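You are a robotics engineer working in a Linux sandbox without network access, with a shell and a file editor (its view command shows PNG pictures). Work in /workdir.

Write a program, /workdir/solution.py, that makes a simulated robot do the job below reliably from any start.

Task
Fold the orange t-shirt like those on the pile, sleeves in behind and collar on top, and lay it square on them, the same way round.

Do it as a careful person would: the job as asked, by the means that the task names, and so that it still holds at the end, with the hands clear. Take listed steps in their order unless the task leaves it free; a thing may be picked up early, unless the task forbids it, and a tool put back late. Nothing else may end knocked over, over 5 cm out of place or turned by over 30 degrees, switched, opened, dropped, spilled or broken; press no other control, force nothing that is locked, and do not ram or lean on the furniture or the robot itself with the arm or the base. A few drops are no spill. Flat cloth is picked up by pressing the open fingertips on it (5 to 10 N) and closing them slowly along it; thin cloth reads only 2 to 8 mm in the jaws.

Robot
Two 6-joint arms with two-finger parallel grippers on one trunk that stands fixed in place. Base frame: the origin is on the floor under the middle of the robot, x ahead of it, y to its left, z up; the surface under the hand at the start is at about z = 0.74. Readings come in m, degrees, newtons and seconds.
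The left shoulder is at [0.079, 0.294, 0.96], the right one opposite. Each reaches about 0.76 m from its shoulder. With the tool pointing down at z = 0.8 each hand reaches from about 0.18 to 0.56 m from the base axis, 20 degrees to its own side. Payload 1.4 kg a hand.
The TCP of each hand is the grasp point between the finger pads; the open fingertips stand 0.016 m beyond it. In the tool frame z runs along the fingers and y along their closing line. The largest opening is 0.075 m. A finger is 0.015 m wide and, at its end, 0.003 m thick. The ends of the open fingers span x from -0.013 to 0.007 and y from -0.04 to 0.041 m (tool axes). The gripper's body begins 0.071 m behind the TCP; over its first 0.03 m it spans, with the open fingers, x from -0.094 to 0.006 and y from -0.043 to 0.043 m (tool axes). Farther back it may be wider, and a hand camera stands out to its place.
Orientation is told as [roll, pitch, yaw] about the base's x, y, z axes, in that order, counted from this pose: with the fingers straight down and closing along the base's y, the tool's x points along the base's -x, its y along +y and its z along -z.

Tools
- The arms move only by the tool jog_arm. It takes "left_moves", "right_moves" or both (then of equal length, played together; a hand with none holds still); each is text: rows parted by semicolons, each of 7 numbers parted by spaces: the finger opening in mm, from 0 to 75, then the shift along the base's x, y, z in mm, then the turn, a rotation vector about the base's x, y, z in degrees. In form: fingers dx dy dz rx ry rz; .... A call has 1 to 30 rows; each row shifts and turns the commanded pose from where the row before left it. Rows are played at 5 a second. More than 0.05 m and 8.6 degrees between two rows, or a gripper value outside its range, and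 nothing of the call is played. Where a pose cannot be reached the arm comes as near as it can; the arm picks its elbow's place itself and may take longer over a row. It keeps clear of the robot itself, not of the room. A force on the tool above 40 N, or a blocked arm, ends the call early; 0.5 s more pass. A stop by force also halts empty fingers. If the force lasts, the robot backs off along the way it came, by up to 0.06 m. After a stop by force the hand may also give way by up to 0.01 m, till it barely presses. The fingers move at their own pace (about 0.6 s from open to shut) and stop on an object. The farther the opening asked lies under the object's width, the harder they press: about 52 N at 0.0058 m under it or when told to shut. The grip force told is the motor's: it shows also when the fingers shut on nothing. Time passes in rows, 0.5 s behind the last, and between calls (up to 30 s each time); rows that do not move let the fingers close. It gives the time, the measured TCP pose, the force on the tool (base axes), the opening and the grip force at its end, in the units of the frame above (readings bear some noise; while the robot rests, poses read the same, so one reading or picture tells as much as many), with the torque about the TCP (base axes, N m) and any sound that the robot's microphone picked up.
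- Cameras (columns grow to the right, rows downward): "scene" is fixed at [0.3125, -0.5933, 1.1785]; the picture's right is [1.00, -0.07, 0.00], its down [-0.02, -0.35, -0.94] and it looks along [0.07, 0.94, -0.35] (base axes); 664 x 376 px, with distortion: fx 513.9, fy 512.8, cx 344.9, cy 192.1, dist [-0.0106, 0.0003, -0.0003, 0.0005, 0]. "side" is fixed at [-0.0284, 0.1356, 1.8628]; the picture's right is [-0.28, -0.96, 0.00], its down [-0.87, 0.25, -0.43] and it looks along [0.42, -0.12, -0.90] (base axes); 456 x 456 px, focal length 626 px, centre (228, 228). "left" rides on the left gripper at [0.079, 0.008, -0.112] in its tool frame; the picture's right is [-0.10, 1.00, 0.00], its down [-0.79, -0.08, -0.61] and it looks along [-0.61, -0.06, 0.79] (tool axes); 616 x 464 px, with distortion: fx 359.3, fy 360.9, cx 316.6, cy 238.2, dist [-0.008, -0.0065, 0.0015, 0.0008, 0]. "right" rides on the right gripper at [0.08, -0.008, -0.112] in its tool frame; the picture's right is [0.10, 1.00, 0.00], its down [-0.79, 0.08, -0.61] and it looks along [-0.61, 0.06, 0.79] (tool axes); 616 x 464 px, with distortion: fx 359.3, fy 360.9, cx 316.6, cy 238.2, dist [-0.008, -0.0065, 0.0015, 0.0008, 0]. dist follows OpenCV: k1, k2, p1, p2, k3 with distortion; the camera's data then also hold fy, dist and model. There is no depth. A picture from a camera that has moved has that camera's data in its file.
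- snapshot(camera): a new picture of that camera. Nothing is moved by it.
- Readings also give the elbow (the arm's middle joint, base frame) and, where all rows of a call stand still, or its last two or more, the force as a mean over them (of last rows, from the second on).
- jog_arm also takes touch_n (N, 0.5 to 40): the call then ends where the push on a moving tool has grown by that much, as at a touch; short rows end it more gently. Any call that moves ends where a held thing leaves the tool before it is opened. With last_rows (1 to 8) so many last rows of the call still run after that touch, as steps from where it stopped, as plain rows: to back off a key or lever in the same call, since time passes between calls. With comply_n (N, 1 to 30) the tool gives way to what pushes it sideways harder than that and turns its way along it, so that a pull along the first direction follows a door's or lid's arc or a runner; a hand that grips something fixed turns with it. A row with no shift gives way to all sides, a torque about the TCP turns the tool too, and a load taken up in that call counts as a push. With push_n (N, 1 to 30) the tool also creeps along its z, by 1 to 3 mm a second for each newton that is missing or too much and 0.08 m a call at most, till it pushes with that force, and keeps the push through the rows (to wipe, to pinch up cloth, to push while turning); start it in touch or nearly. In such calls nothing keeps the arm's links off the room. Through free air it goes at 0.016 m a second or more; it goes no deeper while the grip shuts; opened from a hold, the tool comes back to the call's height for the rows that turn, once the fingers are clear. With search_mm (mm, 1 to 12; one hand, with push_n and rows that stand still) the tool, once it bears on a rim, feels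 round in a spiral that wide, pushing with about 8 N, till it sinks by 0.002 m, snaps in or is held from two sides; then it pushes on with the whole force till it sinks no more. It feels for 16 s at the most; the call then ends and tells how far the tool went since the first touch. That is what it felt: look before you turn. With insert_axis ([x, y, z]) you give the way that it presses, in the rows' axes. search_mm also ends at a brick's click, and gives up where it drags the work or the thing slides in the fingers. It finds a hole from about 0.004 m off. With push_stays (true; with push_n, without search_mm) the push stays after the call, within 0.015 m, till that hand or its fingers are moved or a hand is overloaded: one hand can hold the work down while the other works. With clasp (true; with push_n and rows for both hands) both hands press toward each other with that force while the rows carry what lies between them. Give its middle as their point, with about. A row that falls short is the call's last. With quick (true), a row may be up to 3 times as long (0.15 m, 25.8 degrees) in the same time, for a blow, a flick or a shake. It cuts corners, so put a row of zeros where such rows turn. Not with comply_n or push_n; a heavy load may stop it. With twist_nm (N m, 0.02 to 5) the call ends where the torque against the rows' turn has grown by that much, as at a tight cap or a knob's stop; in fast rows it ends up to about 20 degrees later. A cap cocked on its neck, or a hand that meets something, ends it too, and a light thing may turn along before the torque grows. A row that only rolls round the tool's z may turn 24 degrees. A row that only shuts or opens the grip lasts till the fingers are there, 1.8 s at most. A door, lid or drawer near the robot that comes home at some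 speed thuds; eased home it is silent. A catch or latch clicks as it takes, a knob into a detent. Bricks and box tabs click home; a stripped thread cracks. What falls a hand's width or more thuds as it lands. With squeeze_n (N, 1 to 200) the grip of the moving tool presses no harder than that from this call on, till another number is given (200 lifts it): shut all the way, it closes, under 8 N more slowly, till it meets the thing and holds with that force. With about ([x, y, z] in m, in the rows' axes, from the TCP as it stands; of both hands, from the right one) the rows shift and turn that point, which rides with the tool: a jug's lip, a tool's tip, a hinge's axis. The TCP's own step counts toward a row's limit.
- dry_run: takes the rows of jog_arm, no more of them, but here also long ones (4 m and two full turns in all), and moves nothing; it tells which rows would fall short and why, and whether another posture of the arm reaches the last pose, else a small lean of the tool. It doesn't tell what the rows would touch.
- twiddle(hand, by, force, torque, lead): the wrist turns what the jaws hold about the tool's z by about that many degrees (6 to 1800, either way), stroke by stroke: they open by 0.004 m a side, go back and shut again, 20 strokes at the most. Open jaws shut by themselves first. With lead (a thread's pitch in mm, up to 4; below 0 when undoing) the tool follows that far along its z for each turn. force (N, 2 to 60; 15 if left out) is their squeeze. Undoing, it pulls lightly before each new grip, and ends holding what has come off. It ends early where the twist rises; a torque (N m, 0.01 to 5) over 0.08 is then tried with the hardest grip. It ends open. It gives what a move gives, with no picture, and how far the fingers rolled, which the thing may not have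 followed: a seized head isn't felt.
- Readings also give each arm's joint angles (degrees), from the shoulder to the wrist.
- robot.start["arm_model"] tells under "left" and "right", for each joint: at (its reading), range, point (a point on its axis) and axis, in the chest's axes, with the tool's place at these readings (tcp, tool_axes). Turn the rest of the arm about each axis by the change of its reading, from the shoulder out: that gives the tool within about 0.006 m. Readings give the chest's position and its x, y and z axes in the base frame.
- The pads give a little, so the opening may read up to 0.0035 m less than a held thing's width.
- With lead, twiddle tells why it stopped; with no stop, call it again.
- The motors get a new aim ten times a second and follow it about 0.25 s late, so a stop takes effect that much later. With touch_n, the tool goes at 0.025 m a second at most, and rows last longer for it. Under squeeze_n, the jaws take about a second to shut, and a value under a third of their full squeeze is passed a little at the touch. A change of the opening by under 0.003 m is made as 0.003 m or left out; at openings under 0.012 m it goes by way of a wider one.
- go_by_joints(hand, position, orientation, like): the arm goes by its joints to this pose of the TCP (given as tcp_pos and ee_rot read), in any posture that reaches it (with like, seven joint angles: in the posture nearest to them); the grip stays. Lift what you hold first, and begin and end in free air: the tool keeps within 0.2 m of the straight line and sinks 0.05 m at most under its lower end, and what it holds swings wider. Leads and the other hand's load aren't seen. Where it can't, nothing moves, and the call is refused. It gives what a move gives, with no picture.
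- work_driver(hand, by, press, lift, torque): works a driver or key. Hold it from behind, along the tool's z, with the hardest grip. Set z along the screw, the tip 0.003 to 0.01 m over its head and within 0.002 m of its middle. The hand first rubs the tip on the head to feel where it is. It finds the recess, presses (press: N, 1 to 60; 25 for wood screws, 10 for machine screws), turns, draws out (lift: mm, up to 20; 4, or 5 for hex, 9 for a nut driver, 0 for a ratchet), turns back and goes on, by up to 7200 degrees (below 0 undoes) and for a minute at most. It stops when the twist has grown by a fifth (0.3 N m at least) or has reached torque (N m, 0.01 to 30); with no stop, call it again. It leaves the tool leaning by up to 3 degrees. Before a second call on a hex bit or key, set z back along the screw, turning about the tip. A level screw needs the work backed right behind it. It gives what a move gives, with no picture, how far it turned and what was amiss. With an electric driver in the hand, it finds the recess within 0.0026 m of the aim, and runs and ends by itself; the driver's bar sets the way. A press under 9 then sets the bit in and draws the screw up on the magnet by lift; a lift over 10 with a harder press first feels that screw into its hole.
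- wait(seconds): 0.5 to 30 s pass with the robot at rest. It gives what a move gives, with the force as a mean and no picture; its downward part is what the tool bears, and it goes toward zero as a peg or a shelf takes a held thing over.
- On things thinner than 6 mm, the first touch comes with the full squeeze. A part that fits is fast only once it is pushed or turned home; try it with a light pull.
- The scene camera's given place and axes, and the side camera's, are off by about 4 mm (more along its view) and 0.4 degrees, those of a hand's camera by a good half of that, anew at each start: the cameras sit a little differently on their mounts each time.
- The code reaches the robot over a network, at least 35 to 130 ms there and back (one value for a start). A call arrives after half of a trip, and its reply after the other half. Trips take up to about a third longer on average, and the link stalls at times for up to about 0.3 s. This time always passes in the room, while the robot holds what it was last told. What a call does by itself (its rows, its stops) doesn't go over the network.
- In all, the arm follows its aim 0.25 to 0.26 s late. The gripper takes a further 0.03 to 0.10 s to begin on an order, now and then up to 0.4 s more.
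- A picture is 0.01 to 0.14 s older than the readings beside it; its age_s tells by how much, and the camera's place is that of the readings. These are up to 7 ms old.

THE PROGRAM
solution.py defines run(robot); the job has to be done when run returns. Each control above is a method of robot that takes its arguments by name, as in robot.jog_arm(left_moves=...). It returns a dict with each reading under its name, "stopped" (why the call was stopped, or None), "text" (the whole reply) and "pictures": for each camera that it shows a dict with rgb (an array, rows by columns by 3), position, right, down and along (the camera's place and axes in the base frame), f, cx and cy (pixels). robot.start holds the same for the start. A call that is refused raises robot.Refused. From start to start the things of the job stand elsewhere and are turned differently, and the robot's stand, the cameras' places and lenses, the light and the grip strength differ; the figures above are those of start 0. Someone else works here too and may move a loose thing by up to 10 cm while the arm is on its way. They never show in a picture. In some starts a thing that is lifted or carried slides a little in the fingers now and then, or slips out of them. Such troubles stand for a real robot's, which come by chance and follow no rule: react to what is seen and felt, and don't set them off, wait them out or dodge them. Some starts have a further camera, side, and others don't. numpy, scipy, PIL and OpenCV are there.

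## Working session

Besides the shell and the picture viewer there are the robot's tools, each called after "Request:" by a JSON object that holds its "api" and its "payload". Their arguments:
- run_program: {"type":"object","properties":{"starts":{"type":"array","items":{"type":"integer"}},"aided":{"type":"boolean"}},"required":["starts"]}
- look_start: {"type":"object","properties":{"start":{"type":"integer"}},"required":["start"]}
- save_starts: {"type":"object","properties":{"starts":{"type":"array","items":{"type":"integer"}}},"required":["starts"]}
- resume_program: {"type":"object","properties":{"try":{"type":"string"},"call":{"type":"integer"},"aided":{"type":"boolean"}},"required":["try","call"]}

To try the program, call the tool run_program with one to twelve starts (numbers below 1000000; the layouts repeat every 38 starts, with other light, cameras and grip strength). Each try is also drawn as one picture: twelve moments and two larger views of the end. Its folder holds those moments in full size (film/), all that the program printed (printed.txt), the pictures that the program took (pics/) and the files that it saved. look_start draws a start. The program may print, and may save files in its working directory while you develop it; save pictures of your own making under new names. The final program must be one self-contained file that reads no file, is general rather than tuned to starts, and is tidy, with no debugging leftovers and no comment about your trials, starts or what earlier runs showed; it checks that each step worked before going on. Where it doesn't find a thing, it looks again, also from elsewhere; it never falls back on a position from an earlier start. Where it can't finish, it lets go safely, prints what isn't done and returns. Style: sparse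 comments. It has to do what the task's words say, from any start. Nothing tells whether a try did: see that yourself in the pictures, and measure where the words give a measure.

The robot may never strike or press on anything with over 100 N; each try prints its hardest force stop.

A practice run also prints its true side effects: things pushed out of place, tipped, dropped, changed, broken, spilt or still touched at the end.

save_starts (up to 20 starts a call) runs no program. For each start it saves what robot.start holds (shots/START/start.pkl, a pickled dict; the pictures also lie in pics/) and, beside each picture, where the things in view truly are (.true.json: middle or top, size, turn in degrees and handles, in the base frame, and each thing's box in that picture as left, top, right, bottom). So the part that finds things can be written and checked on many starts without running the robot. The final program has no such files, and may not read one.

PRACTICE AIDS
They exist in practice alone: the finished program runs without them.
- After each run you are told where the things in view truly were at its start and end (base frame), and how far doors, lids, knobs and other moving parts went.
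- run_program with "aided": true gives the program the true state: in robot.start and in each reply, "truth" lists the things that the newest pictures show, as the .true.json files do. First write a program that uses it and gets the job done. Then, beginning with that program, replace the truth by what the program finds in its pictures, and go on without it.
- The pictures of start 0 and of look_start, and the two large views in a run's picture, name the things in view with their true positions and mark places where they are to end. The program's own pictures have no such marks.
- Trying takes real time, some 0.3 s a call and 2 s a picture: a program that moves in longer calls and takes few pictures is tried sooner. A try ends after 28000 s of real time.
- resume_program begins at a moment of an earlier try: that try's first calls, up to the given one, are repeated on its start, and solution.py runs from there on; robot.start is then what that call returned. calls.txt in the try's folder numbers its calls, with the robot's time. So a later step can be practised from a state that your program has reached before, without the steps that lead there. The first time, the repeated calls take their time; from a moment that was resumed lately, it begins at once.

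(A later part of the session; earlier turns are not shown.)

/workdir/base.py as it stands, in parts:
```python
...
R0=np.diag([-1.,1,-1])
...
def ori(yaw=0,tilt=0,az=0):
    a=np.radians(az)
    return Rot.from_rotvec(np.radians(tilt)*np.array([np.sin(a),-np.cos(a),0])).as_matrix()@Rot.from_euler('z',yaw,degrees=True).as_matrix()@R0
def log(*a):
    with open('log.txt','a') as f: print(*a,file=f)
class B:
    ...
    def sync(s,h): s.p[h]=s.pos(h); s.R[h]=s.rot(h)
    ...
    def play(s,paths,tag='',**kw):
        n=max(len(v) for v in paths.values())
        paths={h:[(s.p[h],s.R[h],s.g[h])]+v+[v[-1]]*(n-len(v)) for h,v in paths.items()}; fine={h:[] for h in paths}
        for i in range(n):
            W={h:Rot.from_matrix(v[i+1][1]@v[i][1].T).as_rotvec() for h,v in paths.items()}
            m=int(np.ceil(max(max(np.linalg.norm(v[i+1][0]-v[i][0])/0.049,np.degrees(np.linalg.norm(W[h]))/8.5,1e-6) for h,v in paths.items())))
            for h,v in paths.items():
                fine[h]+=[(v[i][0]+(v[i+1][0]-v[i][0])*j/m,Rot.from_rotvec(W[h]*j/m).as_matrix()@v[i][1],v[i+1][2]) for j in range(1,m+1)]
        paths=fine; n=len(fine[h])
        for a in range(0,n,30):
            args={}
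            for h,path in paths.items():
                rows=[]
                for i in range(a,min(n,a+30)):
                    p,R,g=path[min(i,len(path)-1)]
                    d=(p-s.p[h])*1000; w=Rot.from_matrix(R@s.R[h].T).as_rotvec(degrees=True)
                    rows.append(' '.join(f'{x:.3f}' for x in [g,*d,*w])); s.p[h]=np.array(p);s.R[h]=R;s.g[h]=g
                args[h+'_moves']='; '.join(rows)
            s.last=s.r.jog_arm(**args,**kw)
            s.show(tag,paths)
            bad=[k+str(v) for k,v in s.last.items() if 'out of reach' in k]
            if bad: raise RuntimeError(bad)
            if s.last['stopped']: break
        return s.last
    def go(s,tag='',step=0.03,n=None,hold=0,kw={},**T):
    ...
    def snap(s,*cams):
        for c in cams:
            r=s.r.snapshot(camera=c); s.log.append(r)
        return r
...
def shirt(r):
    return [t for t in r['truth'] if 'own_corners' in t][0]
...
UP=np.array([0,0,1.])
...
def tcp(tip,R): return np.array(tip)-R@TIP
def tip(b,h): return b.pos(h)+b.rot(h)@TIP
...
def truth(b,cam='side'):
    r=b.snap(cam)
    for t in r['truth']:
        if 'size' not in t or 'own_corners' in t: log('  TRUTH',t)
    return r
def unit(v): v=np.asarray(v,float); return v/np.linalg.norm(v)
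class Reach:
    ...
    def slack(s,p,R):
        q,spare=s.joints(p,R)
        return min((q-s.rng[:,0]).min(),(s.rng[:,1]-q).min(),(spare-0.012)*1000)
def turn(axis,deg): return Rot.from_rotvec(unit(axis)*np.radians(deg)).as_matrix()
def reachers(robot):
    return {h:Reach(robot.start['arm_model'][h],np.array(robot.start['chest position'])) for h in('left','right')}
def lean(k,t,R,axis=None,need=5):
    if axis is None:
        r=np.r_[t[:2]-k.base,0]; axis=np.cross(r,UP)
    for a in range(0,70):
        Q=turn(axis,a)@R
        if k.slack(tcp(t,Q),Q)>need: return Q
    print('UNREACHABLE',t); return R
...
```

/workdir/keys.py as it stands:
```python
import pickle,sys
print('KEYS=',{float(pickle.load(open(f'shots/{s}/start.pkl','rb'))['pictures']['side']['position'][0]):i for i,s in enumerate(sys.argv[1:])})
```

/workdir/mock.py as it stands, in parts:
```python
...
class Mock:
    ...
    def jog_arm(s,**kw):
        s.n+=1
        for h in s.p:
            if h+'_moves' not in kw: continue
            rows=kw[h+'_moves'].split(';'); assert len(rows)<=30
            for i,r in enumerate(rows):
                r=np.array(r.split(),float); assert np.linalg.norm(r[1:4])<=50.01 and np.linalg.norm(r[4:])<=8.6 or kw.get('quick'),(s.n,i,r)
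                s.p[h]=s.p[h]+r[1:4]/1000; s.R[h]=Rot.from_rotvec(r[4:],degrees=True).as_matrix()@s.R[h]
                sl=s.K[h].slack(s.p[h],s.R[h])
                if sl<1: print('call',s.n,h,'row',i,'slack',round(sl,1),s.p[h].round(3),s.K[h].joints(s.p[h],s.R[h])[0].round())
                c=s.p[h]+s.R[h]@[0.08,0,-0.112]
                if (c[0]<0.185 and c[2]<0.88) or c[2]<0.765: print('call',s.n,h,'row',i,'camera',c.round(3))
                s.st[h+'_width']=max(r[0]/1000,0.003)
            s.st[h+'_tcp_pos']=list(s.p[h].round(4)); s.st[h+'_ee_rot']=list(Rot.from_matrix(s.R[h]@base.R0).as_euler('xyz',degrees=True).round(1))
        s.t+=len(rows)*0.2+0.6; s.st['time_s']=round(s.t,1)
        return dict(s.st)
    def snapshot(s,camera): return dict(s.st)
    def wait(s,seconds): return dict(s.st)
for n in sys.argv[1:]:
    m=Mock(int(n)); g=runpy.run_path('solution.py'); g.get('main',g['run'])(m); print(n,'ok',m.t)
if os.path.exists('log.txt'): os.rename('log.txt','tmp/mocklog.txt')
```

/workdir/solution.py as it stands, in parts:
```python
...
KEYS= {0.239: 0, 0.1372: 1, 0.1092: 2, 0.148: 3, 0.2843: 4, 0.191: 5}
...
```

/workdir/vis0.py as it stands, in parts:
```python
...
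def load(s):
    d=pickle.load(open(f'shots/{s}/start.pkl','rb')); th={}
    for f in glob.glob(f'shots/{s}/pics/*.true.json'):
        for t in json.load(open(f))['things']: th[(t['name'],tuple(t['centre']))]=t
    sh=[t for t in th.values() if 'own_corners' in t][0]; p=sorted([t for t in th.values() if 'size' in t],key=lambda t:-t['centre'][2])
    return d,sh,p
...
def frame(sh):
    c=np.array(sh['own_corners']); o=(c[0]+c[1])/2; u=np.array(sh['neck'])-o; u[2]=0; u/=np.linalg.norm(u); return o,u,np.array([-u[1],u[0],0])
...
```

```bash
cd /workdir; grep -h "stopped in" runs/016_start12/log.txt runs/016_start126/log.txt | cut -c130-900; cat > t3.py <<'E'
from vis0 import *
for s in range(38):
    d,sh,p=load(s); o,u,v=frame(sh)
    if not p:
        for k in (s+38,):
            print(s,'no pile seen',o[:2].round(3)); continue
        continue
    c=np.array(p[0]['centre'][:2]); a=np.radians([x for k,x in p[0].items() if k in('yaw','turn','turn_deg')][0]+90)
    U=np.array([np.cos(a),np.sin(a)]);V=np.array([-U[1],U[0]])
    n=c-U*0.1145+V*0.0945; f=c+U*0.1145+V*0.0945
    print(s,o[:2].round(3),round(np.degrees(np.arctan2(u[1],u[0]))),'ysl',round(o[1]+0.336*u[1],3),'pile',c.round(3),round(np.degrees(a)),'left edge',n.round(2),f.round(2))
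E
python3 t3.py
```

```text
.0 stopped in row 5 (right hand): the force on the tool passed its limit at 40 N (the readings are from after the stop); the commanded pose is now the measured one
0.0 stopped in row 9 (right hand): the force on the tool passed its limit at 40 N (the readings are from after the stop); the commanded pose is now the measured one
0 [0.308 0.046] 6 ysl 0.083 pile [ 0.42  -0.393] -28 left edge [ 0.36 -0.26] [ 0.57 -0.36]
1 [0.286 0.073] 10 ysl 0.131 pile [ 0.421 -0.3  ] -15 left edge [ 0.33 -0.18] [ 0.56 -0.24]
2 [ 0.292 -0.03 ] 2 ysl -0.02 pile [ 0.468 -0.493] -5 left edge [ 0.36 -0.39] [ 0.59 -0.41]
3 [ 0.2   -0.019] -4 ysl -0.041 pile [ 0.403 -0.506] 2 left edge [ 0.29 -0.42] [ 0.51 -0.41]
4 [ 0.307 -0.012] 3 ysl 0.003 pile [ 0.452 -0.438] -1 left edge [ 0.34 -0.34] [ 0.57 -0.35]
5 [ 0.251 -0.009] -6 ysl -0.044 pile [ 0.47  -0.453] 1 left edge [ 0.35 -0.36] [ 0.58 -0.36]
6 [ 0.324 -0.163] 16 ysl -0.068 pile [ 0.511 -0.57 ] -24 left edge [ 0.44 -0.44] [ 0.65 -0.53]
7 [ 0.3   -0.154] 16 ysl -0.06 pile [ 0.501 -0.569] 15 left edge [ 0.37 -0.51] [ 0.59 -0.45]
8 [ 0.27  -0.055] 21 ysl 0.065 pile [ 0.48  -0.455] -28 left edge [ 0.42 -0.32] [ 0.63 -0.43]
9 [0.284 0.019] -10 ysl -0.038 pile [ 0.421 -0.48 ] 19 left edge [ 0.28 -0.43] [ 0.5  -0.35]
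10 no pile seen [ 0.275 -0.02 ]
11 no pile seen [0.308 0.047]
12 [ 0.252 -0.031] 2 ysl -0.018 pile [ 0.491 -0.496] 2 left edge [ 0.37 -0.41] [ 0.6 -0.4]
13 [0.242 0.103] 2 ysl 0.114 pile [ 0.47  -0.344] 11 left edge [ 0.34 -0.27] [ 0.56 -0.23]
14 [ 0.224 -0.116] 0 ysl -0.115 pile [ 0.435 -0.554] 24 left edge [ 0.29 -0.51] [ 0.5  -0.42]
15 [0.206 0.04 ] 6 ysl 0.076 pile [ 0.377 -0.415] -21 left edge [ 0.3  -0.29] [ 0.52 -0.37]
16 [0.238 0.134] -11 ysl 0.067 pile [ 0.415 -0.417] 2 left edge [ 0.3  -0.33] [ 0.53 -0.32]
17 [0.194 0.005] -1 ysl -0.001 pile [ 0.493 -0.475] 27 left edge [ 0.35 -0.44] [ 0.55 -0.34]
18 [ 0.302 -0.069] 0 ysl -0.068 pile [ 0.45  -0.458] -3 left edge [ 0.34 -0.36] [ 0.57 -0.37]
19 [0.251 0.064] 13 ysl 0.139 pile [ 0.398 -0.341] 3 left edge [ 0.28 -0.25] [ 0.51 -0.24]
20 [ 0.229 -0.078] -10 ysl -0.136 pile [ 0.416 -0.551] -12 left edge [ 0.32 -0.43] [ 0.55 -0.48]
21 [ 0.244 -0.076] 3 ysl -0.06 pile [ 0.333 -0.47 ] -8 left edge [ 0.23 -0.36] [ 0.46 -0.39]
22 [0.28  0.005] -5 ysl -0.028 pile [ 0.506 -0.468] 0 left edge [ 0.39 -0.37] [ 0.62 -0.37]
23 [ 0.297 -0.048] 3 ysl -0.03 pile [ 0.408 -0.416] -13 left edge [ 0.32 -0.3 ] [ 0.54 -0.35]
24 [ 0.301 -0.098] 7 ysl -0.058 pile [ 0.447 -0.489] -19 left edge [ 0.37 -0.36] [ 0.59 -0.44]
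25 [ 0.248 -0.048] 5 ysl -0.016 pile [ 0.356 -0.413] -1 left edge [ 0.24 -0.32] [ 0.47 -0.32]
26 [ 0.273 -0.072] 3 ysl -0.054 pile [ 0.381 -0.429] 7 left edge [ 0.26 -0.35] [ 0.48 -0.32]
27 [ 0.208 -0.066] 12 ysl 0.004 pile [ 0.297 -0.485] 4 left edge [ 0.18 -0.4 ] [ 0.4  -0.38]
28 [ 0.266 -0.052] 7 ysl -0.013 pile [ 0.425 -0.506] 2 left edge [ 0.31 -0.42] [ 0.54 -0.41]
29 [ 0.264 -0.054] 2 ysl -0.041 pile [ 0.469 -0.443] 15 left edge [ 0.33 -0.38] [ 0.56 -0.32]
30 [ 0.261 -0.016] 9 ysl 0.035 pile [ 0.462 -0.417] 24 left edge [ 0.32 -0.38] [ 0.53 -0.28]
31 [0.273 0.049] 7 ysl 0.092 pile [ 0.438 -0.382] 15 left edge [ 0.3  -0.32] [ 0.52 -0.26]
32 [ 0.218 -0.083] -7 ysl -0.126 pile [ 0.429 -0.522] 26 left edge [ 0.28 -0.49] [ 0.49 -0.39]
33 [ 0.256 -0.065] -11 ysl -0.129 pile [ 0.428 -0.599] 15 left edge [ 0.29 -0.54] [ 0.51 -0.48]
34 no pile seen [ 0.292 -0.049]
35 [0.21  0.006] 4 ysl 0.028 pile [ 0.351 -0.38 ] 28 left edge [ 0.21 -0.35] [ 0.41 -0.24]
36 [0.2   0.035] -5 ysl 0.005 pile [ 0.384 -0.465] -2 left edge [ 0.27 -0.37] [ 0.5  -0.37]
37 [0.321 0.092] 8 ysl 0.141 pile [ 0.452 -0.298] -9 left edge [ 0.35 -0.19] [ 0.58 -0.22]
```

```bash
cd /workdir; cat > e10.py <<'E'
def hand(yaw,roll=0,pitch=0): return turn(UP,yaw)@turn([1,0,0],roll)@turn([0,-1,0],pitch)@R0
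def dry(b,**T):
    a={}
    for h,(p,R) in T.items():
        d=(p-b.p[h])*1000; w=Rot.from_matrix(R@b.R[h].T).as_rotvec(degrees=True)
        a[h+'_moves']=' '.join(f'{x:.2f}' for x in [20,*d,*w])
    r=b.r.dry_run(**a); return any('every row is in reach' in k for k in r) or 'every row is in reach' in r['text'], r['text']
def main(robot):
    b=B(robot); K=reachers(robot)
    b.go('park',step=0.045,left=([0.3,0.36,0.92],ori(0)),right=([0.36,-0.15,0.85],ori(0)))
    for y,yaw,roll,pitch,z in [(-0.16,0,7,-12,0),(-0.16,0,7,0,0),(-0.1,0,7,-12,0),(-0.1,-30,7,0,0),(-0.04,0,-35,0,0.02),(0.02,0,-35,0,0.02),(0.02,0,-20,-10,0.02),(0.02,30,-30,0,0.02),(-0.04,30,-30,0,0.02),(-0.08,0,-15,0,0.05)]:
        R=hand(yaw,roll,pitch)
        for x in np.arange(0.27,0.15,-0.01):
            p=tcp([x,y,Z+z],R); ok,t=dry(b,right=(p,R))
            if not ok: break
        log(y,yaw,roll,pitch,z,'fails at',round(x,3),'cam',(p+R@[0.08,0,-0.112]).round(3),round(K['right'].slack(p,R),1),t[:230])
    b.go('park',step=0.045,left=([0.36,0.18,0.85],ori(45)),right=([0.36,-0.18,0.85],ori(-45)))
    for x,yaw,roll,pitch in [(0.3,0,0,0),(0.3,90,0,0),(0.3,45,0,0),(0.3,0,15,0),(0.3,45,15,0),(0.5,0,0,20),(0.5,0,20,20),(0.5,90,0,20),(0.6,0,25,35),(0.6,60,25,35)]:
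        for y in np.arange(0.14,0.0,-0.01):
            T={}
            for h,sg in(('left',1),('right',-1)):
                R=turn([1,0,0],-sg*roll)@turn([0,-1,0],pitch)@ori(-sg*yaw); T[h]=(tcp([x,sg*y,Z+0.02],R),R)
            ok,t=dry(b,**T)
            if not ok: break
        log('pair',x,yaw,roll,pitch,'fails at',round(y,3),t[:200])
E
(cat base.py e10.py) > solution.py
```

```text
(no output)
```

Request:
{"api": "run_program", "payload": {"starts": [12], "aided": true}}

```text
start 12: the program ran to its end; ended at 28 s after 180 calls; force stops 0; side effects: none; picture: runs/017_start12/film.png
truly, at the start (base frame, m): orange t-shirt middle [0.483, -0.022, 0.742], its own corners (two of the hem, then the upper outer ends) [[0.258, -0.197, 0.742], [0.245, 0.135, 0.742], [0.588, 0.235, 0.743], [0.606, -0.269, 0.741]], the middle of its top edge [0.686, -0.014, 0.742], 100% lying open; folded orange t-shirt middle [0.491, -0.496, 0.771], turned -88.0 degrees; folded orange t-shirt middle [0.501, -0.49, 0.75], turned -90.0 degrees
truly, at the end (base frame, m): orange t-shirt middle [0.483, -0.022, 0.742], its own corners (two of the hem, then the upper outer ends) [[0.258, -0.197, 0.742], [0.245, 0.135, 0.742], [0.588, 0.235, 0.743], [0.606, -0.269, 0.741]], the middle of its top edge [0.686, -0.014, 0.742], 100% lying open; folded orange t-shirt middle [0.491, -0.496, 0.771], turned -88.0 degrees; folded orange t-shirt middle [0.501, -0.49, 0.75], turned -90.0 degrees
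```

```bash
cd /workdir; cat runs/017*/log.txt | cut -c1-330
```

```text
park t=1.8 left cmd [0.3  0.36 0.92] got [0.3007, 0.3578, 0.923] rot [-0.1, 0.1, 2.4] F [2.1, 1.6, 1.7] w 0.075 gf 0.0 
park t=1.8 right cmd [ 0.36 -0.15  0.85] got [0.3546, -0.1532, 0.8541] rot [0.3, 1.1, 0.3] F [-1.0, -0.7, 0.4] w 0.075 gf 0.1 
-0.16 0 7 -12 0 fails at 0.16 cam [ 0.105 -0.177  0.881] 27.7 right hand would fall short: row 1 (row 1: the arm would meet the robot's body; short by 0.004 m and 0.0 degrees; no clear posture reaches the last pose from here; it does with the tool turned by [-10.0, 10.0, 3.0] degrees about t
-0.16 0 7 0 0 fails at 0.18 cam [ 0.097 -0.176  0.867] 21.4 right hand would fall short: row 1 (row 1: the arm would meet the robot's body; short by 0.005 m and 0.0 degrees; no clear posture reaches the last pose from here; it does with the tool turned by [-15.0, 0.0, 0.0] degrees about th
-0.1 0 7 -12 0 fails at 0.16 cam [ 0.105 -0.117  0.881] 36.2 right hand would fall short: row 1 (row 1: the arm would meet the robot's body; short by 0.004 m and 0.0 degrees; no clear posture reaches the last pose from here; it does with the tool turned by [-10.0, 10.0, 3.0] degrees about t
-0.1 -30 7 0 0 fails at 0.2 cam [ 0.12  -0.072  0.867] 27.7 right hand would fall short: row 1 (row 1: the arm would meet the robot's body; short by 0.007 m and 1.0 degrees; no clear posture reaches the last pose from here; it does with the tool turned by [-13.0, 7.0, 0.0] degrees about th
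-0.04 0 -35 0 0.02 fails at 0.24 cam [0.157 0.033 0.865] 10.5 right hand would fall short: row 1 (row 1: the arm would meet the robot's body; short by 0.003 m and 1.0 degrees; no clear posture reaches the last pose from here; it does with the tool turned by [0.0, 12.0, -9.0] degrees about th
0.02 0 -35 0 0.02 fails at 0.27 cam [0.187 0.093 0.865] -12.8 right hand would fall short: row 1 (row 1: joint 4 at its end (1 is at the shoulder); short by 0.019 m and 3.0 degrees; no clear posture reaches the last pose from here; it does with the tool turned by [11.0, 9.0, -6.0] degrees ab
0.02 0 -20 -10 0.02 fails at 0.16 cam [0.1   0.068 0.892] 20.9 right hand would fall short: row 1 (row 1: the arm would meet the robot's body; short by 0.014 m and 1.0 degrees; no clear posture reaches the last pose from here)
0.02 30 -30 0 0.02 fails at 0.21 cam [0.106 0.034 0.871] 17.6 right hand would fall short: row 1 (row 1: the arm would meet the robot's body; short by 0.011 m and 2.0 degrees; no clear posture reaches the last pose from here; it does with the tool turned by [-6.0, 11.0, -8.0] degrees about t
-0.04 30 -30 0 0.02 fails at 0.21 cam [ 0.106 -0.026  0.871] 29.7 right hand would fall short: row 1 (row 1: the arm would meet the robot's body; short by 0.009 m and 2.0 degrees; no clear posture reaches the last pose from here; it does with the tool turned by [-14.0, 3.0, -5.0] degrees about t
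-0.08 0 -15 0 0.05 fails at 0.17 cam [ 0.087 -0.047  0.914] 38.5 right hand would fall short: row 1 (row 1: the arm would meet the robot's body; short by 0.004 m and 0.0 degrees; no clear posture reaches the last pose from here)
park t=15.2 left cmd [0.36 0.18 0.85] got [0.3475, 0.1847, 0.8516] rot [0.7, 1.0, 41.3] F [-4.4, 1.9, -0.6] w 0.075 gf 0.0 
park t=15.2 right cmd [ 0.36 -0.18  0.85] got [0.3565, -0.1786, 0.8468] rot [-0.9, 1.2, -42.3] F [4.8, 0.8, -0.6] w 0.075 gf 0.1 
pair 0.3 0 0 0 fails at 0.06 left hand would fall short: row 1 (row 1: the arm would meet the other arm; short by 0.022 m and 7.0 degrees; another posture of the arm reaches the last pose)
right hand would fall short: row 1 (row 
pair 0.3 90 0 0 fails at 0.12 left hand would fall short: row 1 (row 1: the arm would meet the other arm; short by 0.007 m and 9.0 degrees; another posture of the arm reaches the last pose)
pair 0.3 45 0 0 fails at 0.1 left hand would fall short: row 1 (row 1: the arm would meet the other arm; short by 0.011 m and 8.0 degrees; another posture of the arm reaches the last pose)
right hand would fall short: row 1 (row 
pair 0.3 0 15 0 fails at 0.03 left hand would fall short: row 1 (row 1: the arm would meet the other arm; short by 0.007 m and 2.0 degrees; another posture of the arm reaches the last pose)
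pair 0.3 45 15 0 fails at 0.06 left hand would fall short: row 1 (row 1: the arm would meet the other arm; short by 0.003 m and 2.0 degrees; another posture of the arm reaches the last pose)
pair 0.5 0 0 20 fails at 0.06 left hand would fall short: row 1 (row 1: the arm would meet the other arm; short by 0.018 m and 4.0 degrees; another posture of the arm reaches the last pose)
right hand would fall short: row 1 (row 
pair 0.5 0 20 20 fails at -0.0 every row is in reach
pair 0.5 90 0 20 fails at 0.11 left hand would fall short: row 1 (row 1: the arm would meet the other arm; short by 0.018 m and 14.0 degrees; another posture of the arm reaches the last pose)
right hand would fall short: row 1 (row
pair 0.6 0 25 35 fails at -0.0 every row is in reach
pair 0.6 60 25 35 fails at 0.02 left hand would fall short: row 1 (row 1: the arm would meet the other arm; short by 0.018 m and 6.0 degrees; another posture of the arm reaches the last pose)
right hand would fall short: row 1 (row 
```

```bash
cd /workdir; python3 - <<'E'
s=open('base.py').read()
s=s.replace("""            if bad: raise RuntimeError(bad)
            if s.last['stopped']: break""","""            if bad or s.last['stopped']:
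                log('STOP',bad,s.last['stopped'])
                for h in paths: s.sync(h)
                break""")
s+='''
def hand(yaw,roll=0,pitch=0): return turn(UP,yaw)@turn([1,0,0],roll)@turn([0,-1,0],pitch)@R0
def fit(k,p,yaw,roll=0,pitch=0,need=5):
    best=None
    for a in list(np.arange(pitch,40,2.)):
        R=hand(yaw,roll,a)
        if k.slack(tcp(p,R),R)>need: return R
    for r in np.arange(0,60,2.):
        R=turn(np.cross(np.r_[p[:2]-k.base,0],UP),r)@hand(yaw,roll*max(0,1-r/20),40-r*0.8)
        if k.slack(tcp(p,R),R)>need: return R
    log('UNREACHABLE',p); return R
def bow(s): return (1.03-np.hypot(2*s-1,0.25))/0.78
def sink(k,p,force=7): return float(np.clip(0.02*force*np.sum((p[:2]-k.base)**2),0.006,0.022))
def heading(u): return np.degrees(np.arctan2(u[1],u[0]))
'''
open('base.py','w').write(s)
E
cat > e11.py <<'E'
HAND={-1:'right',1:'left'}
def pinch(b,h,k,e,out,R,depth=0.022,gap=0.006,tip_in=5,force=7,snap=False,zc=0.0,least=0.0012):
    for attempt in range(3):
        span=depth+gap; c=e+out*(gap-span/2); c[2]=Z+zc; aim=c.copy(); press=sink(k,c,force)
        Q=turn(np.cross(UP,out),tip_in+(0,-4,3)[attempt])@R
        Q=lean(k,c-out*span/2-UP*press,Q,axis=out*np.sign(np.cross(c-np.r_[k.base,0],UP)@out),need=5)
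        y=Q[:,1]; w=span/np.hypot(*y[:2]); dz=abs(y[2])*w/2
        b.go('above',hold=2,step=0.04,**{h:(tcp(c+UP*(0.015+dz),Q),Q,w*1000)})
        d=aim-tip(b,h); d[2]=0; c=c+d*0.7
        b.go('down',step=0.005,hold=1,**{h:(tcp(c-UP*(press-dz),Q),)})
        if snap: b.snap(h)
        inner=tip(b,h)-out*span/2
        gs=list(np.arange(w*1000-4,11,-4))+[0,0,0,0]
        b.play({h:[(tcp(c-out*0.5*span*(1-g/1000/w)-UP*(press-dz*g/1000/w),Q),Q,g) for g in gs]},'close')
        inner[2]=Z
        if b.last[h+'_width']>least: break
        log('MISS'); b.go('open',n=1,**{h:(b.p[h]+UP*(press+0.01),None,w*1000)}); depth+=0.003
    return inner,Q
def drag(b,K,o,u,o1,yaw1,U=0.17,Vv=0.115,force=5):
    yaw0=heading(u)
    def at(s,sg,z):
        a=yaw0+(yaw1-yaw0)*s; m0=o+U*u; m1=o1+U*turn(UP,yaw1)[:,0]
        p=m0+(m1-m0)*s+turn(UP,a)[:,1]*sg*Vv; k=K[HAND[sg]]
        return p+UP*(z if z>0 else -sink(k,p,force))
    R={}
    for sg in(-1,1):
        k=K[HAND[sg]]; far=max([at(0,sg,0),at(1,sg,0)],key=lambda p:np.linalg.norm(p[:2]-k.base)); R[sg]=lean(k,far,ori((yaw0+yaw1)/2),need=10)
    def T(s,z):
        out={}
        for sg in(-1,1):
            Q=turn(UP,(yaw1-yaw0)*(s-0.5))@R[sg]; out[HAND[sg]]=(tcp(at(s,sg,z),Q),Q,0)
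        return out
    b.go('over',step=0.045,**T(0,0.06)); b.go('over',hold=1,step=0.03,**T(0,0.018))
    b.go('press',step=0.005,**T(0,0))
    n=int(max(np.linalg.norm(at(1,sg,0)-at(0,sg,0)) for sg in(-1,1))/0.012)+1
    b.play({h:[T(s,0)[h] for s in list(np.arange(1,n+1)/n)+[1]] for h in('left','right')},'slide')
    b.go('lift',step=0.02,**T(1,0.06))
def park(b,*sgs):
    b.go('park',step=0.045,**{HAND[sg]:([0.3,sg*0.37,0.92],ori(0)) for sg in sgs})
def hem(b,K,o,u,v,sg,hu=0.018,hroll=22,hend=0.04,hap=0.8,hd=0.022,**_):
    yaw=heading(u); h=HAND[sg]; k=K[h]
    p0,R=pinch(b,h,k,o+hu*u+sg*v*0.1665,sg*v,hand(yaw,0,-8),hd)
    p1=o+hu*u+sg*v*hend; d=np.linalg.norm(p1-p0)/2
    n=12; path=[(tcp(p0,R),R,0)]
    for s in np.arange(1,n+1)/n:
        p=p0+(p1-p0)*s+UP*(hap*d*bow(s)+0.018*s)
        Rs=fit(k,p,yaw,sg*(hroll*s-5*(1-s)),-8,3); path.append((tcp(p,Rs),Rs,0))
    b.play({h:path+[path[-1]]},'arc')
    b.go('open',n=1,**{h:(None,None,24)})
    p=p-sg*v*0.025+UP*0.003; Rs=fit(k,p,yaw,sg*hroll,-8,3)
    b.go('off',step=0.012,**{h:(tcp(p,Rs),Rs)})
    p=p+UP*0.05; Rs=fit(k,p,yaw,sg*hroll*0.5,0,3)
    b.go('up',**{h:(tcp(p,Rs),Rs)})
    b.go('park',step=0.045,**{h:([0.36,sg*0.25,0.86],ori(0))})
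    truth(b)
def sleeve(b,K,o,u,v,sg,apex=0.75,roll=15,extra=-0.02,zend=0.02,du=0.0,sd=0.022,vf=0.092,wo=24,zs=0.008,**_):
    yaw=heading(u); h=HAND[sg]; k=K[h]
    out=sg*v; e0=o+0.336*u+sg*v*0.259
    shift=np.array(shirt(b.last)['own_corners'][3 if sg<0 else 2])-(o+0.3463*u+sg*0.2524*v); shift[2]=0
    log('shift',shift)
    p0,R=pinch(b,h,k,e0+shift,out,hand(yaw),sd)
    q0=e0-out*sd
    d=(q0-o)@v*sg-vf
    p1=q0-sg*v*(2*d+extra)+u*du
    n=20; path=[(tcp(p0,R),R,0)]
    for s in np.arange(1,n+1)/n:
        p=p0+(p1-p0)*s+UP*(apex*d*bow(s)+zend*s)
        Rs=fit(k,p,yaw,sg*(roll*s-5*(1-s)))
        path.append((tcp(p,Rs),Rs,0))
    b.play({h:path+[path[-1]]},'arc')
    b.snap(h)
    path=[]
    for dv,z,g in[(0.004,zend,8),(0.008,zend,16),(0.012,zend,wo),(0.018,zs+0.004,wo),(0.028,zs,wo),(0.04,zs,wo),(0.045,zs+0.015,wo),(0.04,0.045,wo),(0.025,0.08,wo)]:
        p=p1-out*dv+UP*z; Rs=fit(k,p,yaw,sg*roll*max(0,1-dv/0.04)); path.append((tcp(p,Rs),Rs,g))
    b.play({h:path[:6]},'off'); b.play({h:path[6:]},'up')
    park(b,sg)
    truth(b)
def sides(b,K,V,yc=0.0):
    o,u,v=frame(shirt(b.r.start))
    drag(b,K,o,u,np.array([V.get('hx',0.225),yc,Z]),0)
    park(b,-1,1); o,u,v=frame(shirt(truth(b)))
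    for sg in(-1,1):
        hem(b,K,o,u,v,sg,**V)
        sleeve(b,K,o,u,v,sg,**V)
        if sg<0:
            t=shirt(b.last); c=np.array(t['own_corners'][1]); c[2]=Z
            u=unit(np.r_[(np.array(t['neck'])-c)[:2],0]); u=turn(UP,np.degrees(np.arctan2(0.1665,0.435)))@u; v=np.cross(UP,u); o=c-v*0.1665
def main(robot):
    b=B(robot); K=reachers(robot)
    V,yc=[({},0.03),({},0.06),(dict(hend=0.015),0.0),({},0.0),(dict(hend=0.015,zs=0.014),0.0),(dict(zs=0.014),0.06)][KEYS[robot.start['pictures']['side']['position'][0]]]
    log(V,yc)
    sides(b,K,V,yc)
E
(cat base.py; python3 keys.py 0 1 8 6 33 37; cat e11.py) > solution.py; sed -i 's/if (c\[0\]<0.185 and c\[2\]<0.88) or c\[2\]<0.765/if (c[0]<0.12 and c[2]<0.9) or (c[0]<0.17 and c[2]<0.865) or c[2]<0.765/' mock.py; python3 - <<'E'
s=open('/workdir/mock.py').read()
s=s.replace("    def snapshot(s,camera): return dict(s.st)","""    def snapshot(s,camera):
        if hasattr(s,'yc'):
            o=np.array([0.225,s.yc,0.742]); t=dict(own_corners=[o+[0,-.1665,0],o+[0,.1665,0],o+[.3463,.2524,0],o+[.3463,-.2524,0]],neck=o+[0.435,0,0]); s.st['truth']=[t]
        return dict(s.st)""").replace("m=Mock(int(n));","m=Mock(int(n.split(':')[0]))\n    if ':' in n: m.yc=float(n.split(':')[1])\n   ")
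open('/workdir/mock.py','w').write(s)
E
python3 mock.py 0:0.03 1:0.06 8:0 6:0 33:0 37:0.06 2>&1 | tail -40; grep UNREA tmp/mocklog.txt | head
```

```text
0:0.03 ok 76.6
call 1 right row 6 slack -0.4 [ 0.469 -0.013  0.816] [67. 38. 69.  1. 23.]
1:0.06 ok 76.80000000000001
8:0 ok 76.0
6:0 ok 77.2
33:0 ok 76.6
37:0.06 ok 77.60000000000001
```

Request:
{"api": "run_program", "payload": {"starts": [0,1,8,6,33,37], "aided": true}}

```text
start 0: the program ran to its end; ended at 77 s after 43 calls; force stops 0; side effects: none; picture: runs/018_start0/film.png
truly, at the start (base frame, m): orange t-shirt middle [0.538, 0.072, 0.742], its own corners (two of the hem, then the upper outer ends) [[0.327, -0.12, 0.742], [0.289, 0.211, 0.742], [0.624, 0.335, 0.743], [0.68, -0.166, 0.743]], the middle of its top edge [0.74, 0.094, 0.742], 100% lying open; folded orange t-shirt middle [0.42, -0.393, 0.771], turned -118.0 degrees; folded orange t-shirt middle [0.428, -0.39, 0.75], turned -120.0 degrees
truly, at the end (base frame, m): orange t-shirt middle [0.459, 0.041, 0.747], its own corners (two of the hem, then the upper outer ends) [[0.244, 0.026, 0.756], [0.24, 0.066, 0.755], [0.574, -0.013, 0.757], [0.573, 0.093, 0.753]], the middle of its top edge [0.654, 0.037, 0.742], 53% lying open; folded orange t-shirt middle [0.42, -0.393, 0.771], turned -118.0 degrees; folded orange t-shirt middle [0.428, -0.39, 0.75], turned -120.0 degrees

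start 1: the program ran to its end; ended at 87 s after 47 calls; force stops 0; side effects: none; picture: runs/018_start1/film.png
truly, at the start (base frame, m): orange t-shirt middle [0.514, 0.113, 0.742], its own corners (two of the hem, then the upper outer ends) [[0.315, -0.091, 0.742], [0.257, 0.237, 0.742], [0.584, 0.382, 0.743], [0.671, -0.116, 0.743]], the middle of its top edge [0.714, 0.148, 0.742], 100% lying open; folded orange t-shirt middle [0.421, -0.3, 0.771], turned -105.0 degrees; folded orange t-shirt middle [0.431, -0.3, 0.75], turned -108.0 degrees
truly, at the end (base frame, m): orange t-shirt middle [0.46, 0.074, 0.746], its own corners (two of the hem, then the upper outer ends) [[0.245, 0.048, 0.753], [0.242, 0.102, 0.757], [0.573, 0.041, 0.76], [0.567, 0.102, 0.754]], the middle of its top edge [0.659, 0.082, 0.742], 57% lying open; folded orange t-shirt middle [0.421, -0.3, 0.771], turned -105.0 degrees; folded orange t-shirt middle [0.431, -0.3, 0.75], turned -108.0 degrees

start 8: the program ran to its end; ended at 77 s after 43 calls; force stops 0; side effects: none; picture: runs/018_start8/film.png
truly, at the start (base frame, m): orange t-shirt middle [0.487, 0.027, 0.742], its own corners (two of the hem, then the upper outer ends) [[0.33, -0.211, 0.742], [0.211, 0.1, 0.742], [0.503, 0.303, 0.743], [0.684, -0.168, 0.743]], the middle of its top edge [0.676, 0.1, 0.742], 100% lying open; folded orange t-shirt middle [0.48, -0.455, 0.771], turned -118.0 degrees; folded orange t-shirt middle [0.489, -0.451, 0.75], turned -121.0 degrees
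truly, at the end (base frame, m): orange t-shirt middle [0.462, -0.002, 0.746], its own corners (two of the hem, then the upper outer ends) [[0.239, -0.118, 0.746], [0.244, 0.004, 0.756], [0.591, -0.012, 0.759], [0.565, 0.043, 0.752]], the middle of its top edge [0.66, 0.011, 0.742], 60% lying open; folded orange t-shirt middle [0.48, -0.455, 0.771], turned -118.0 degrees; folded orange t-shirt middle [0.489, -0.451, 0.75], turned -121.0 degrees

start 6: the program ran to its end; ended at 86 s after 47 calls; force stops 0; side effects: none; picture: runs/018_start6/film.png
truly, at the start (base frame, m): orange t-shirt middle [0.546, -0.097, 0.742], its own corners (two of the hem, then the upper outer ends) [[0.371, -0.323, 0.742], [0.277, -0.003, 0.742], [0.584, 0.177, 0.743], [0.728, -0.307, 0.743]], the middle of its top edge [0.74, -0.04, 0.742], 100% lying open; folded orange t-shirt middle [0.511, -0.57, 0.771], turned -114.0 degrees; folded orange t-shirt middle [0.52, -0.565, 0.75], turned -116.0 degrees
truly, at the end (base frame, m): orange t-shirt middle [0.464, -0.027, 0.746], its own corners (two of the hem, then the upper outer ends) [[0.257, -0.043, 0.75], [0.234, 0.059, 0.748], [0.573, -0.071, 0.753], [0.583, -0.004, 0.748]], the middle of its top edge [0.662, -0.033, 0.742], 59% lying open; folded orange t-shirt middle [0.511, -0.57, 0.771], turned -114.0 degrees; folded orange t-shirt middle [0.52, -0.565, 0.75], turned -116.0 degrees

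start 33: the program ran to its end; ended at 79 s after 43 calls; force stops 0; side effects: none; picture: runs/018_start33/film.png
truly, at the start (base frame, m): orange t-shirt middle [0.484, -0.109, 0.742], its own corners (two of the hem, then the upper outer ends) [[0.225, -0.228, 0.742], [0.288, 0.098, 0.742], [0.645, 0.117, 0.743], [0.549, -0.379, 0.743]], the middle of its top edge [0.683, -0.148, 0.742], 100% lying open; folded orange t-shirt middle [0.428, -0.599, 0.771], turned -75.0 degrees; folded orange t-shirt middle [0.437, -0.587, 0.75], turned -77.0 degrees
truly, at the end (base frame, m): orange t-shirt middle [0.454, -0.02, 0.748], its own corners (two of the hem, then the upper outer ends) [[0.245, -0.009, 0.748], [0.232, -0.009, 0.762], [0.578, -0.068, 0.755], [0.577, 0.027, 0.751]], the middle of its top edge [0.647, -0.027, 0.742], 50% lying open; folded orange t-shirt middle [0.428, -0.599, 0.771], turned -75.0 degrees; folded orange t-shirt middle [0.437, -0.587, 0.75], turned -77.0 degrees

start 37: the program ran to its end; ended at 80 s after 43 calls; force stops 0; side effects: none; picture: runs/018_start37/film.png
truly, at the start (base frame, m): orange t-shirt middle [0.55, 0.126, 0.742], its own corners (two of the hem, then the upper outer ends) [[0.345, -0.072, 0.742], [0.297, 0.257, 0.742], [0.627, 0.392, 0.743], [0.7, -0.107, 0.743]], the middle of its top edge [0.751, 0.155, 0.742], 100% lying open; folded orange t-shirt middle [0.452, -0.298, 0.771], turned -99.0 degrees; folded orange t-shirt middle [0.462, -0.302, 0.75], turned -101.0 degrees
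truly, at the end (base frame, m): orange t-shirt middle [0.466, 0.066, 0.746], its own corners (two of the hem, then the upper outer ends) [[0.238, 0.035, 0.75], [0.29, 0.127, 0.774], [0.61, 0.031, 0.756], [0.587, 0.102, 0.747]], the middle of its top edge [0.659, 0.069, 0.742], 52% lying open; folded orange t-shirt middle [0.452, -0.298, 0.771], turned -99.0 degrees; folded orange t-shirt middle [0.462, -0.302, 0.75], turned -101.0 degrees
```

```bash
cd /workdir; python3 top.py 6 6 '[0::2]' 'y=(0.33,-0.27),x=(0.72,0.17),res=0.002'; for d in runs/018*; do echo $d; grep -h "close\|Error\|STOP\|slide" $d/log.txt | cut -c1-150; done
```

```text
runs/018_start0
slide t=8.2 left cmd [0.392  0.145  0.7424] got [0.4124, 0.1437, 0.7569] rot [-0.8, -3.3, 0.2] F [6.1, -0.4, 8.0] w 0.0 gf 40.5 
slide t=8.2 right cmd [ 0.3908 -0.0856  0.7399] got [0.4179, -0.0715, 0.7537] rot [5.7, -8.6, -0.6] F [6.3, 1.9, 5.2] w 0.0 gf 39.7 
close t=19.1 right cmd [ 0.2679 -0.1117  0.746 ] got [0.267, -0.1163, 0.7574] rot [4.8, 8.6, 3.1] F [-0.5, -3.7, 8.3] w 0.0032 gf 52.5 
close t=34.1 right cmd [ 0.511  -0.1734  0.7339] got [0.5178, -0.1798, 0.7562] rot [5.2, -1.3, 2.3] F [-2.0, -2.4, 5.7] w 0.0024 gf 11.9 
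close t=51.5 left cmd [0.2462 0.1747 0.7494] got [0.2451, 0.178, 0.7564] rot [-4.7, 8.0, 0.0] F [-2.4, 3.5, 7.8] w 0.0014 gf 51.7 
close t=66.4 left cmd [0.5141 0.2617 0.7339] got [0.5146, 0.2676, 0.756] rot [-5.2, -0.6, 0.9] F [-1.8, 2.6, 7.1] w 0.0028 gf 9.8 
runs/018_start1
slide t=8.1 left cmd [0.392  0.175  0.7432] got [0.409, 0.1812, 0.7572] rot [0.7, -2.6, 1.0] F [4.4, 2.4, 8.5] w 0.0 gf 45.5 
slide t=8.1 right cmd [ 0.3906 -0.0558  0.7384] got [0.4154, -0.0378, 0.7559] rot [7.2, -9.9, -0.4] F [6.1, 2.3, 6.1] w 0.0 gf 45.1 
close t=18.8 right cmd [ 0.2648 -0.0719  0.7443] got [0.2616, -0.0778, 0.7584] rot [5.1, 9.2, 2.4] F [-1.8, -5.2, 8.7] w 0.0003 gf 0.4 
close t=25.3 right cmd [ 0.2612 -0.0748  0.7443] got [0.2631, -0.0764, 0.7583] rot [2.3, 8.2, 1.6] F [-1.5, -4.3, 8.1] w 0.003 gf 19.3 
close t=41.4 right cmd [ 0.5253 -0.1347  0.7337] got [0.5333, -0.142, 0.7562] rot [5.4, -5.6, 1.5] F [-8.7, -3.7, 6.0] w 0.0018 gf 59.2 
close t=59.4 left cmd [0.2416 0.2019 0.7502] got [0.2421, 0.2053, 0.7579] rot [-5.0, 7.7, 1.4] F [-1.4, 4.7, 9.6] w 0.0021 gf 9.4 
close t=75.2 left cmd [0.5119 0.2877 0.7339] got [0.5116, 0.2942, 0.7562] rot [-5.3, -0.4, 2.6] F [-5.1, 0.8, 7.5] w 0.0024 gf 14.5 
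runs/018_start33
slide t=8.1 left cmd [0.3918 0.1151 0.7413] got [0.4057, 0.0949, 0.7567] rot [-4.4, -3.5, -0.5] F [4.5, -4.2, 6.5] w 0.0 gf 40.4 
slide t=8.1 right cmd [ 0.392  -0.115   0.7413] got [0.3988, -0.1223, 0.758] rot [-0.4, -1.4, 0.1] F [-3.9, -4.5, 7.7] w 0.0 gf 40.9 
close t=18.3 right cmd [ 0.2401 -0.1591  0.7493] got [0.2412, -0.1631, 0.7598] rot [5.2, 7.9, -2.4] F [-1.6, -4.7, 11.7] w 0.0036 gf 8.4 
close t=33.6 right cmd [ 0.4931 -0.2451  0.7339] got [0.4939, -0.2493, 0.7576] rot [5.6, -0.2, -3.0] F [-8.7, -1.3, 8.2] w 0.002 gf 53.3 
close t=51.4 left cmd [0.2492 0.1205 0.7475] got [0.246, 0.1251, 0.757] rot [-4.8, 8.7, -3.6] F [-1.9, 3.4, 7.3] w 0.002 gf 53.2 
close t=67.1 left cmd [0.5065 0.1796 0.7339] got [0.509, 0.1854, 0.7559] rot [-4.9, -1.1, -3.0] F [-7.4, 2.4, 5.7] w 0.0024 gf 6.0 
runs/018_start37
slide t=8.9 left cmd [0.392  0.175  0.7432] got [0.4026, 0.1794, 0.7554] rot [0.2, -1.4, 0.0] F [5.1, 1.1, 7.0] w 0.0 gf 39.8 
slide t=8.9 right cmd [ 0.3887 -0.0569  0.7377] got [0.4183, -0.0371, 0.7572] rot [12.4, -17.1, -1.9] F [5.3, 1.1, 5.8] w 0.0 gf 40.9 
close t=19.7 right cmd [ 0.2842 -0.08    0.7432] got [0.2841, -0.086, 0.7574] rot [5.1, 8.2, 5.4] F [-2.2, -5.2, 8.0] w 0.002 gf 13.7 
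close t=35.4 right cmd [ 0.5388 -0.1301  0.7335] got [0.5484, -0.1341, 0.758] rot [5.5, -9.2, 4.5] F [-8.9, -4.7, 5.8] w 0.0017 gf 52.5 
close t=53.5 left cmd [0.2737 0.1976 0.7486] got [0.2729, 0.2015, 0.7537] rot [-4.9, 7.8, 2.7] F [-2.2, 2.1, 4.6] w 0.0028 gf 11.6 
close t=68.6 left cmd [0.501  0.3009 0.7339] got [0.5067, 0.3096, 0.7547] rot [-4.8, -1.3, 3.9] F [-1.3, 1.6, 7.0] w 0.002 gf 53.3 
runs/018_start6
slide t=9.0 left cmd [0.3912 0.1158 0.7412] got [0.4097, 0.092, 0.759] rot [-7.4, -6.0, 1.2] F [3.7, -4.2, 7.7] w 0.0 gf 42.1 
slide t=9.0 right cmd [ 0.392  -0.115   0.7414] got [0.4068, -0.1214, 0.7574] rot [-0.6, -1.9, 0.3] F [5.0, -0.5, 7.9] w 0.0 gf 41.4 
close t=18.9 right cmd [ 0.2478 -0.161   0.7489] got [0.2479, -0.1653, 0.7574] rot [5.1, 7.8, 0.0] F [-1.6, -4.1, 7.3] w 0.0007 gf 1.2 
close t=25.6 right cmd [ 0.2561 -0.1575  0.7489] got [0.2495, -0.1639, 0.7573] rot [0.8, 9.7, -0.7] F [-2.2, -3.4, 6.0] w 0.0024 gf 13.2 
close t=41.1 right cmd [ 0.531  -0.2445  0.7339] got [0.5357, -0.2512, 0.7561] rot [5.6, -1.1, -1.1] F [-4.2, -1.4, 7.1] w 0.0026 gf 12.7 
close t=58.7 left cmd [0.2465 0.1148 0.7474] got [0.243, 0.1198, 0.7588] rot [-4.8, 9.4, -0.6] F [-2.0, 4.5, 8.2] w 0.0015 gf 1.7 
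close t=74.6 left cmd [0.5567 0.2153 0.7335] got [0.5629, 0.2186, 0.7581] rot [-5.7, -8.2, 0.1] F [-2.0, 2.1, 6.8] w 0.002 gf 54.2 
runs/018_start8
slide t=7.3 left cmd [0.392  0.115  0.7414] got [0.3905, 0.1101, 0.7572] rot [-1.7, 0.2, 1.1] F [-5.1, 1.4, 5.8] w 0.0 gf 43.3 
slide t=7.3 right cmd [ 0.392  -0.115   0.7414] got [0.4166, -0.106, 0.7582] rot [2.3, -4.6, 0.4] F [5.5, 1.7, 7.6] w 0.0 gf 42.9 
close t=17.0 right cmd [ 0.2725 -0.156   0.7476] got [0.2682, -0.1622, 0.7588] rot [4.6, 9.1, 8.3] F [-3.9, -3.2, 8.6] w 0.0018 gf 2.8 
STOP [] stopped in row 5 (right hand): the held thing left the tool; the commanded pose is now the measured one
close t=32.5 right cmd [ 0.5829 -0.2144  0.7327] got [0.5924, -0.219, 0.7585] rot [5.4, -16.0, 7.0] F [5.7, -1.1, 8.3] w 0.0026 gf 11.7 
close t=50.2 left cmd [0.2303 0.1232 0.7483] got [0.2308, 0.1268, 0.7572] rot [-5.9, 9.0, 5.5] F [0.0, 3.9, 9.8] w 0.0014 gf 56.6 
close t=65.5 left cmd [0.49   0.2177 0.7339] got [0.4868, 0.2244, 0.7553] rot [-5.1, 0.8, 6.5] F [-7.6, 3.3, 7.8] w 0.0021 gf 29.0 
```

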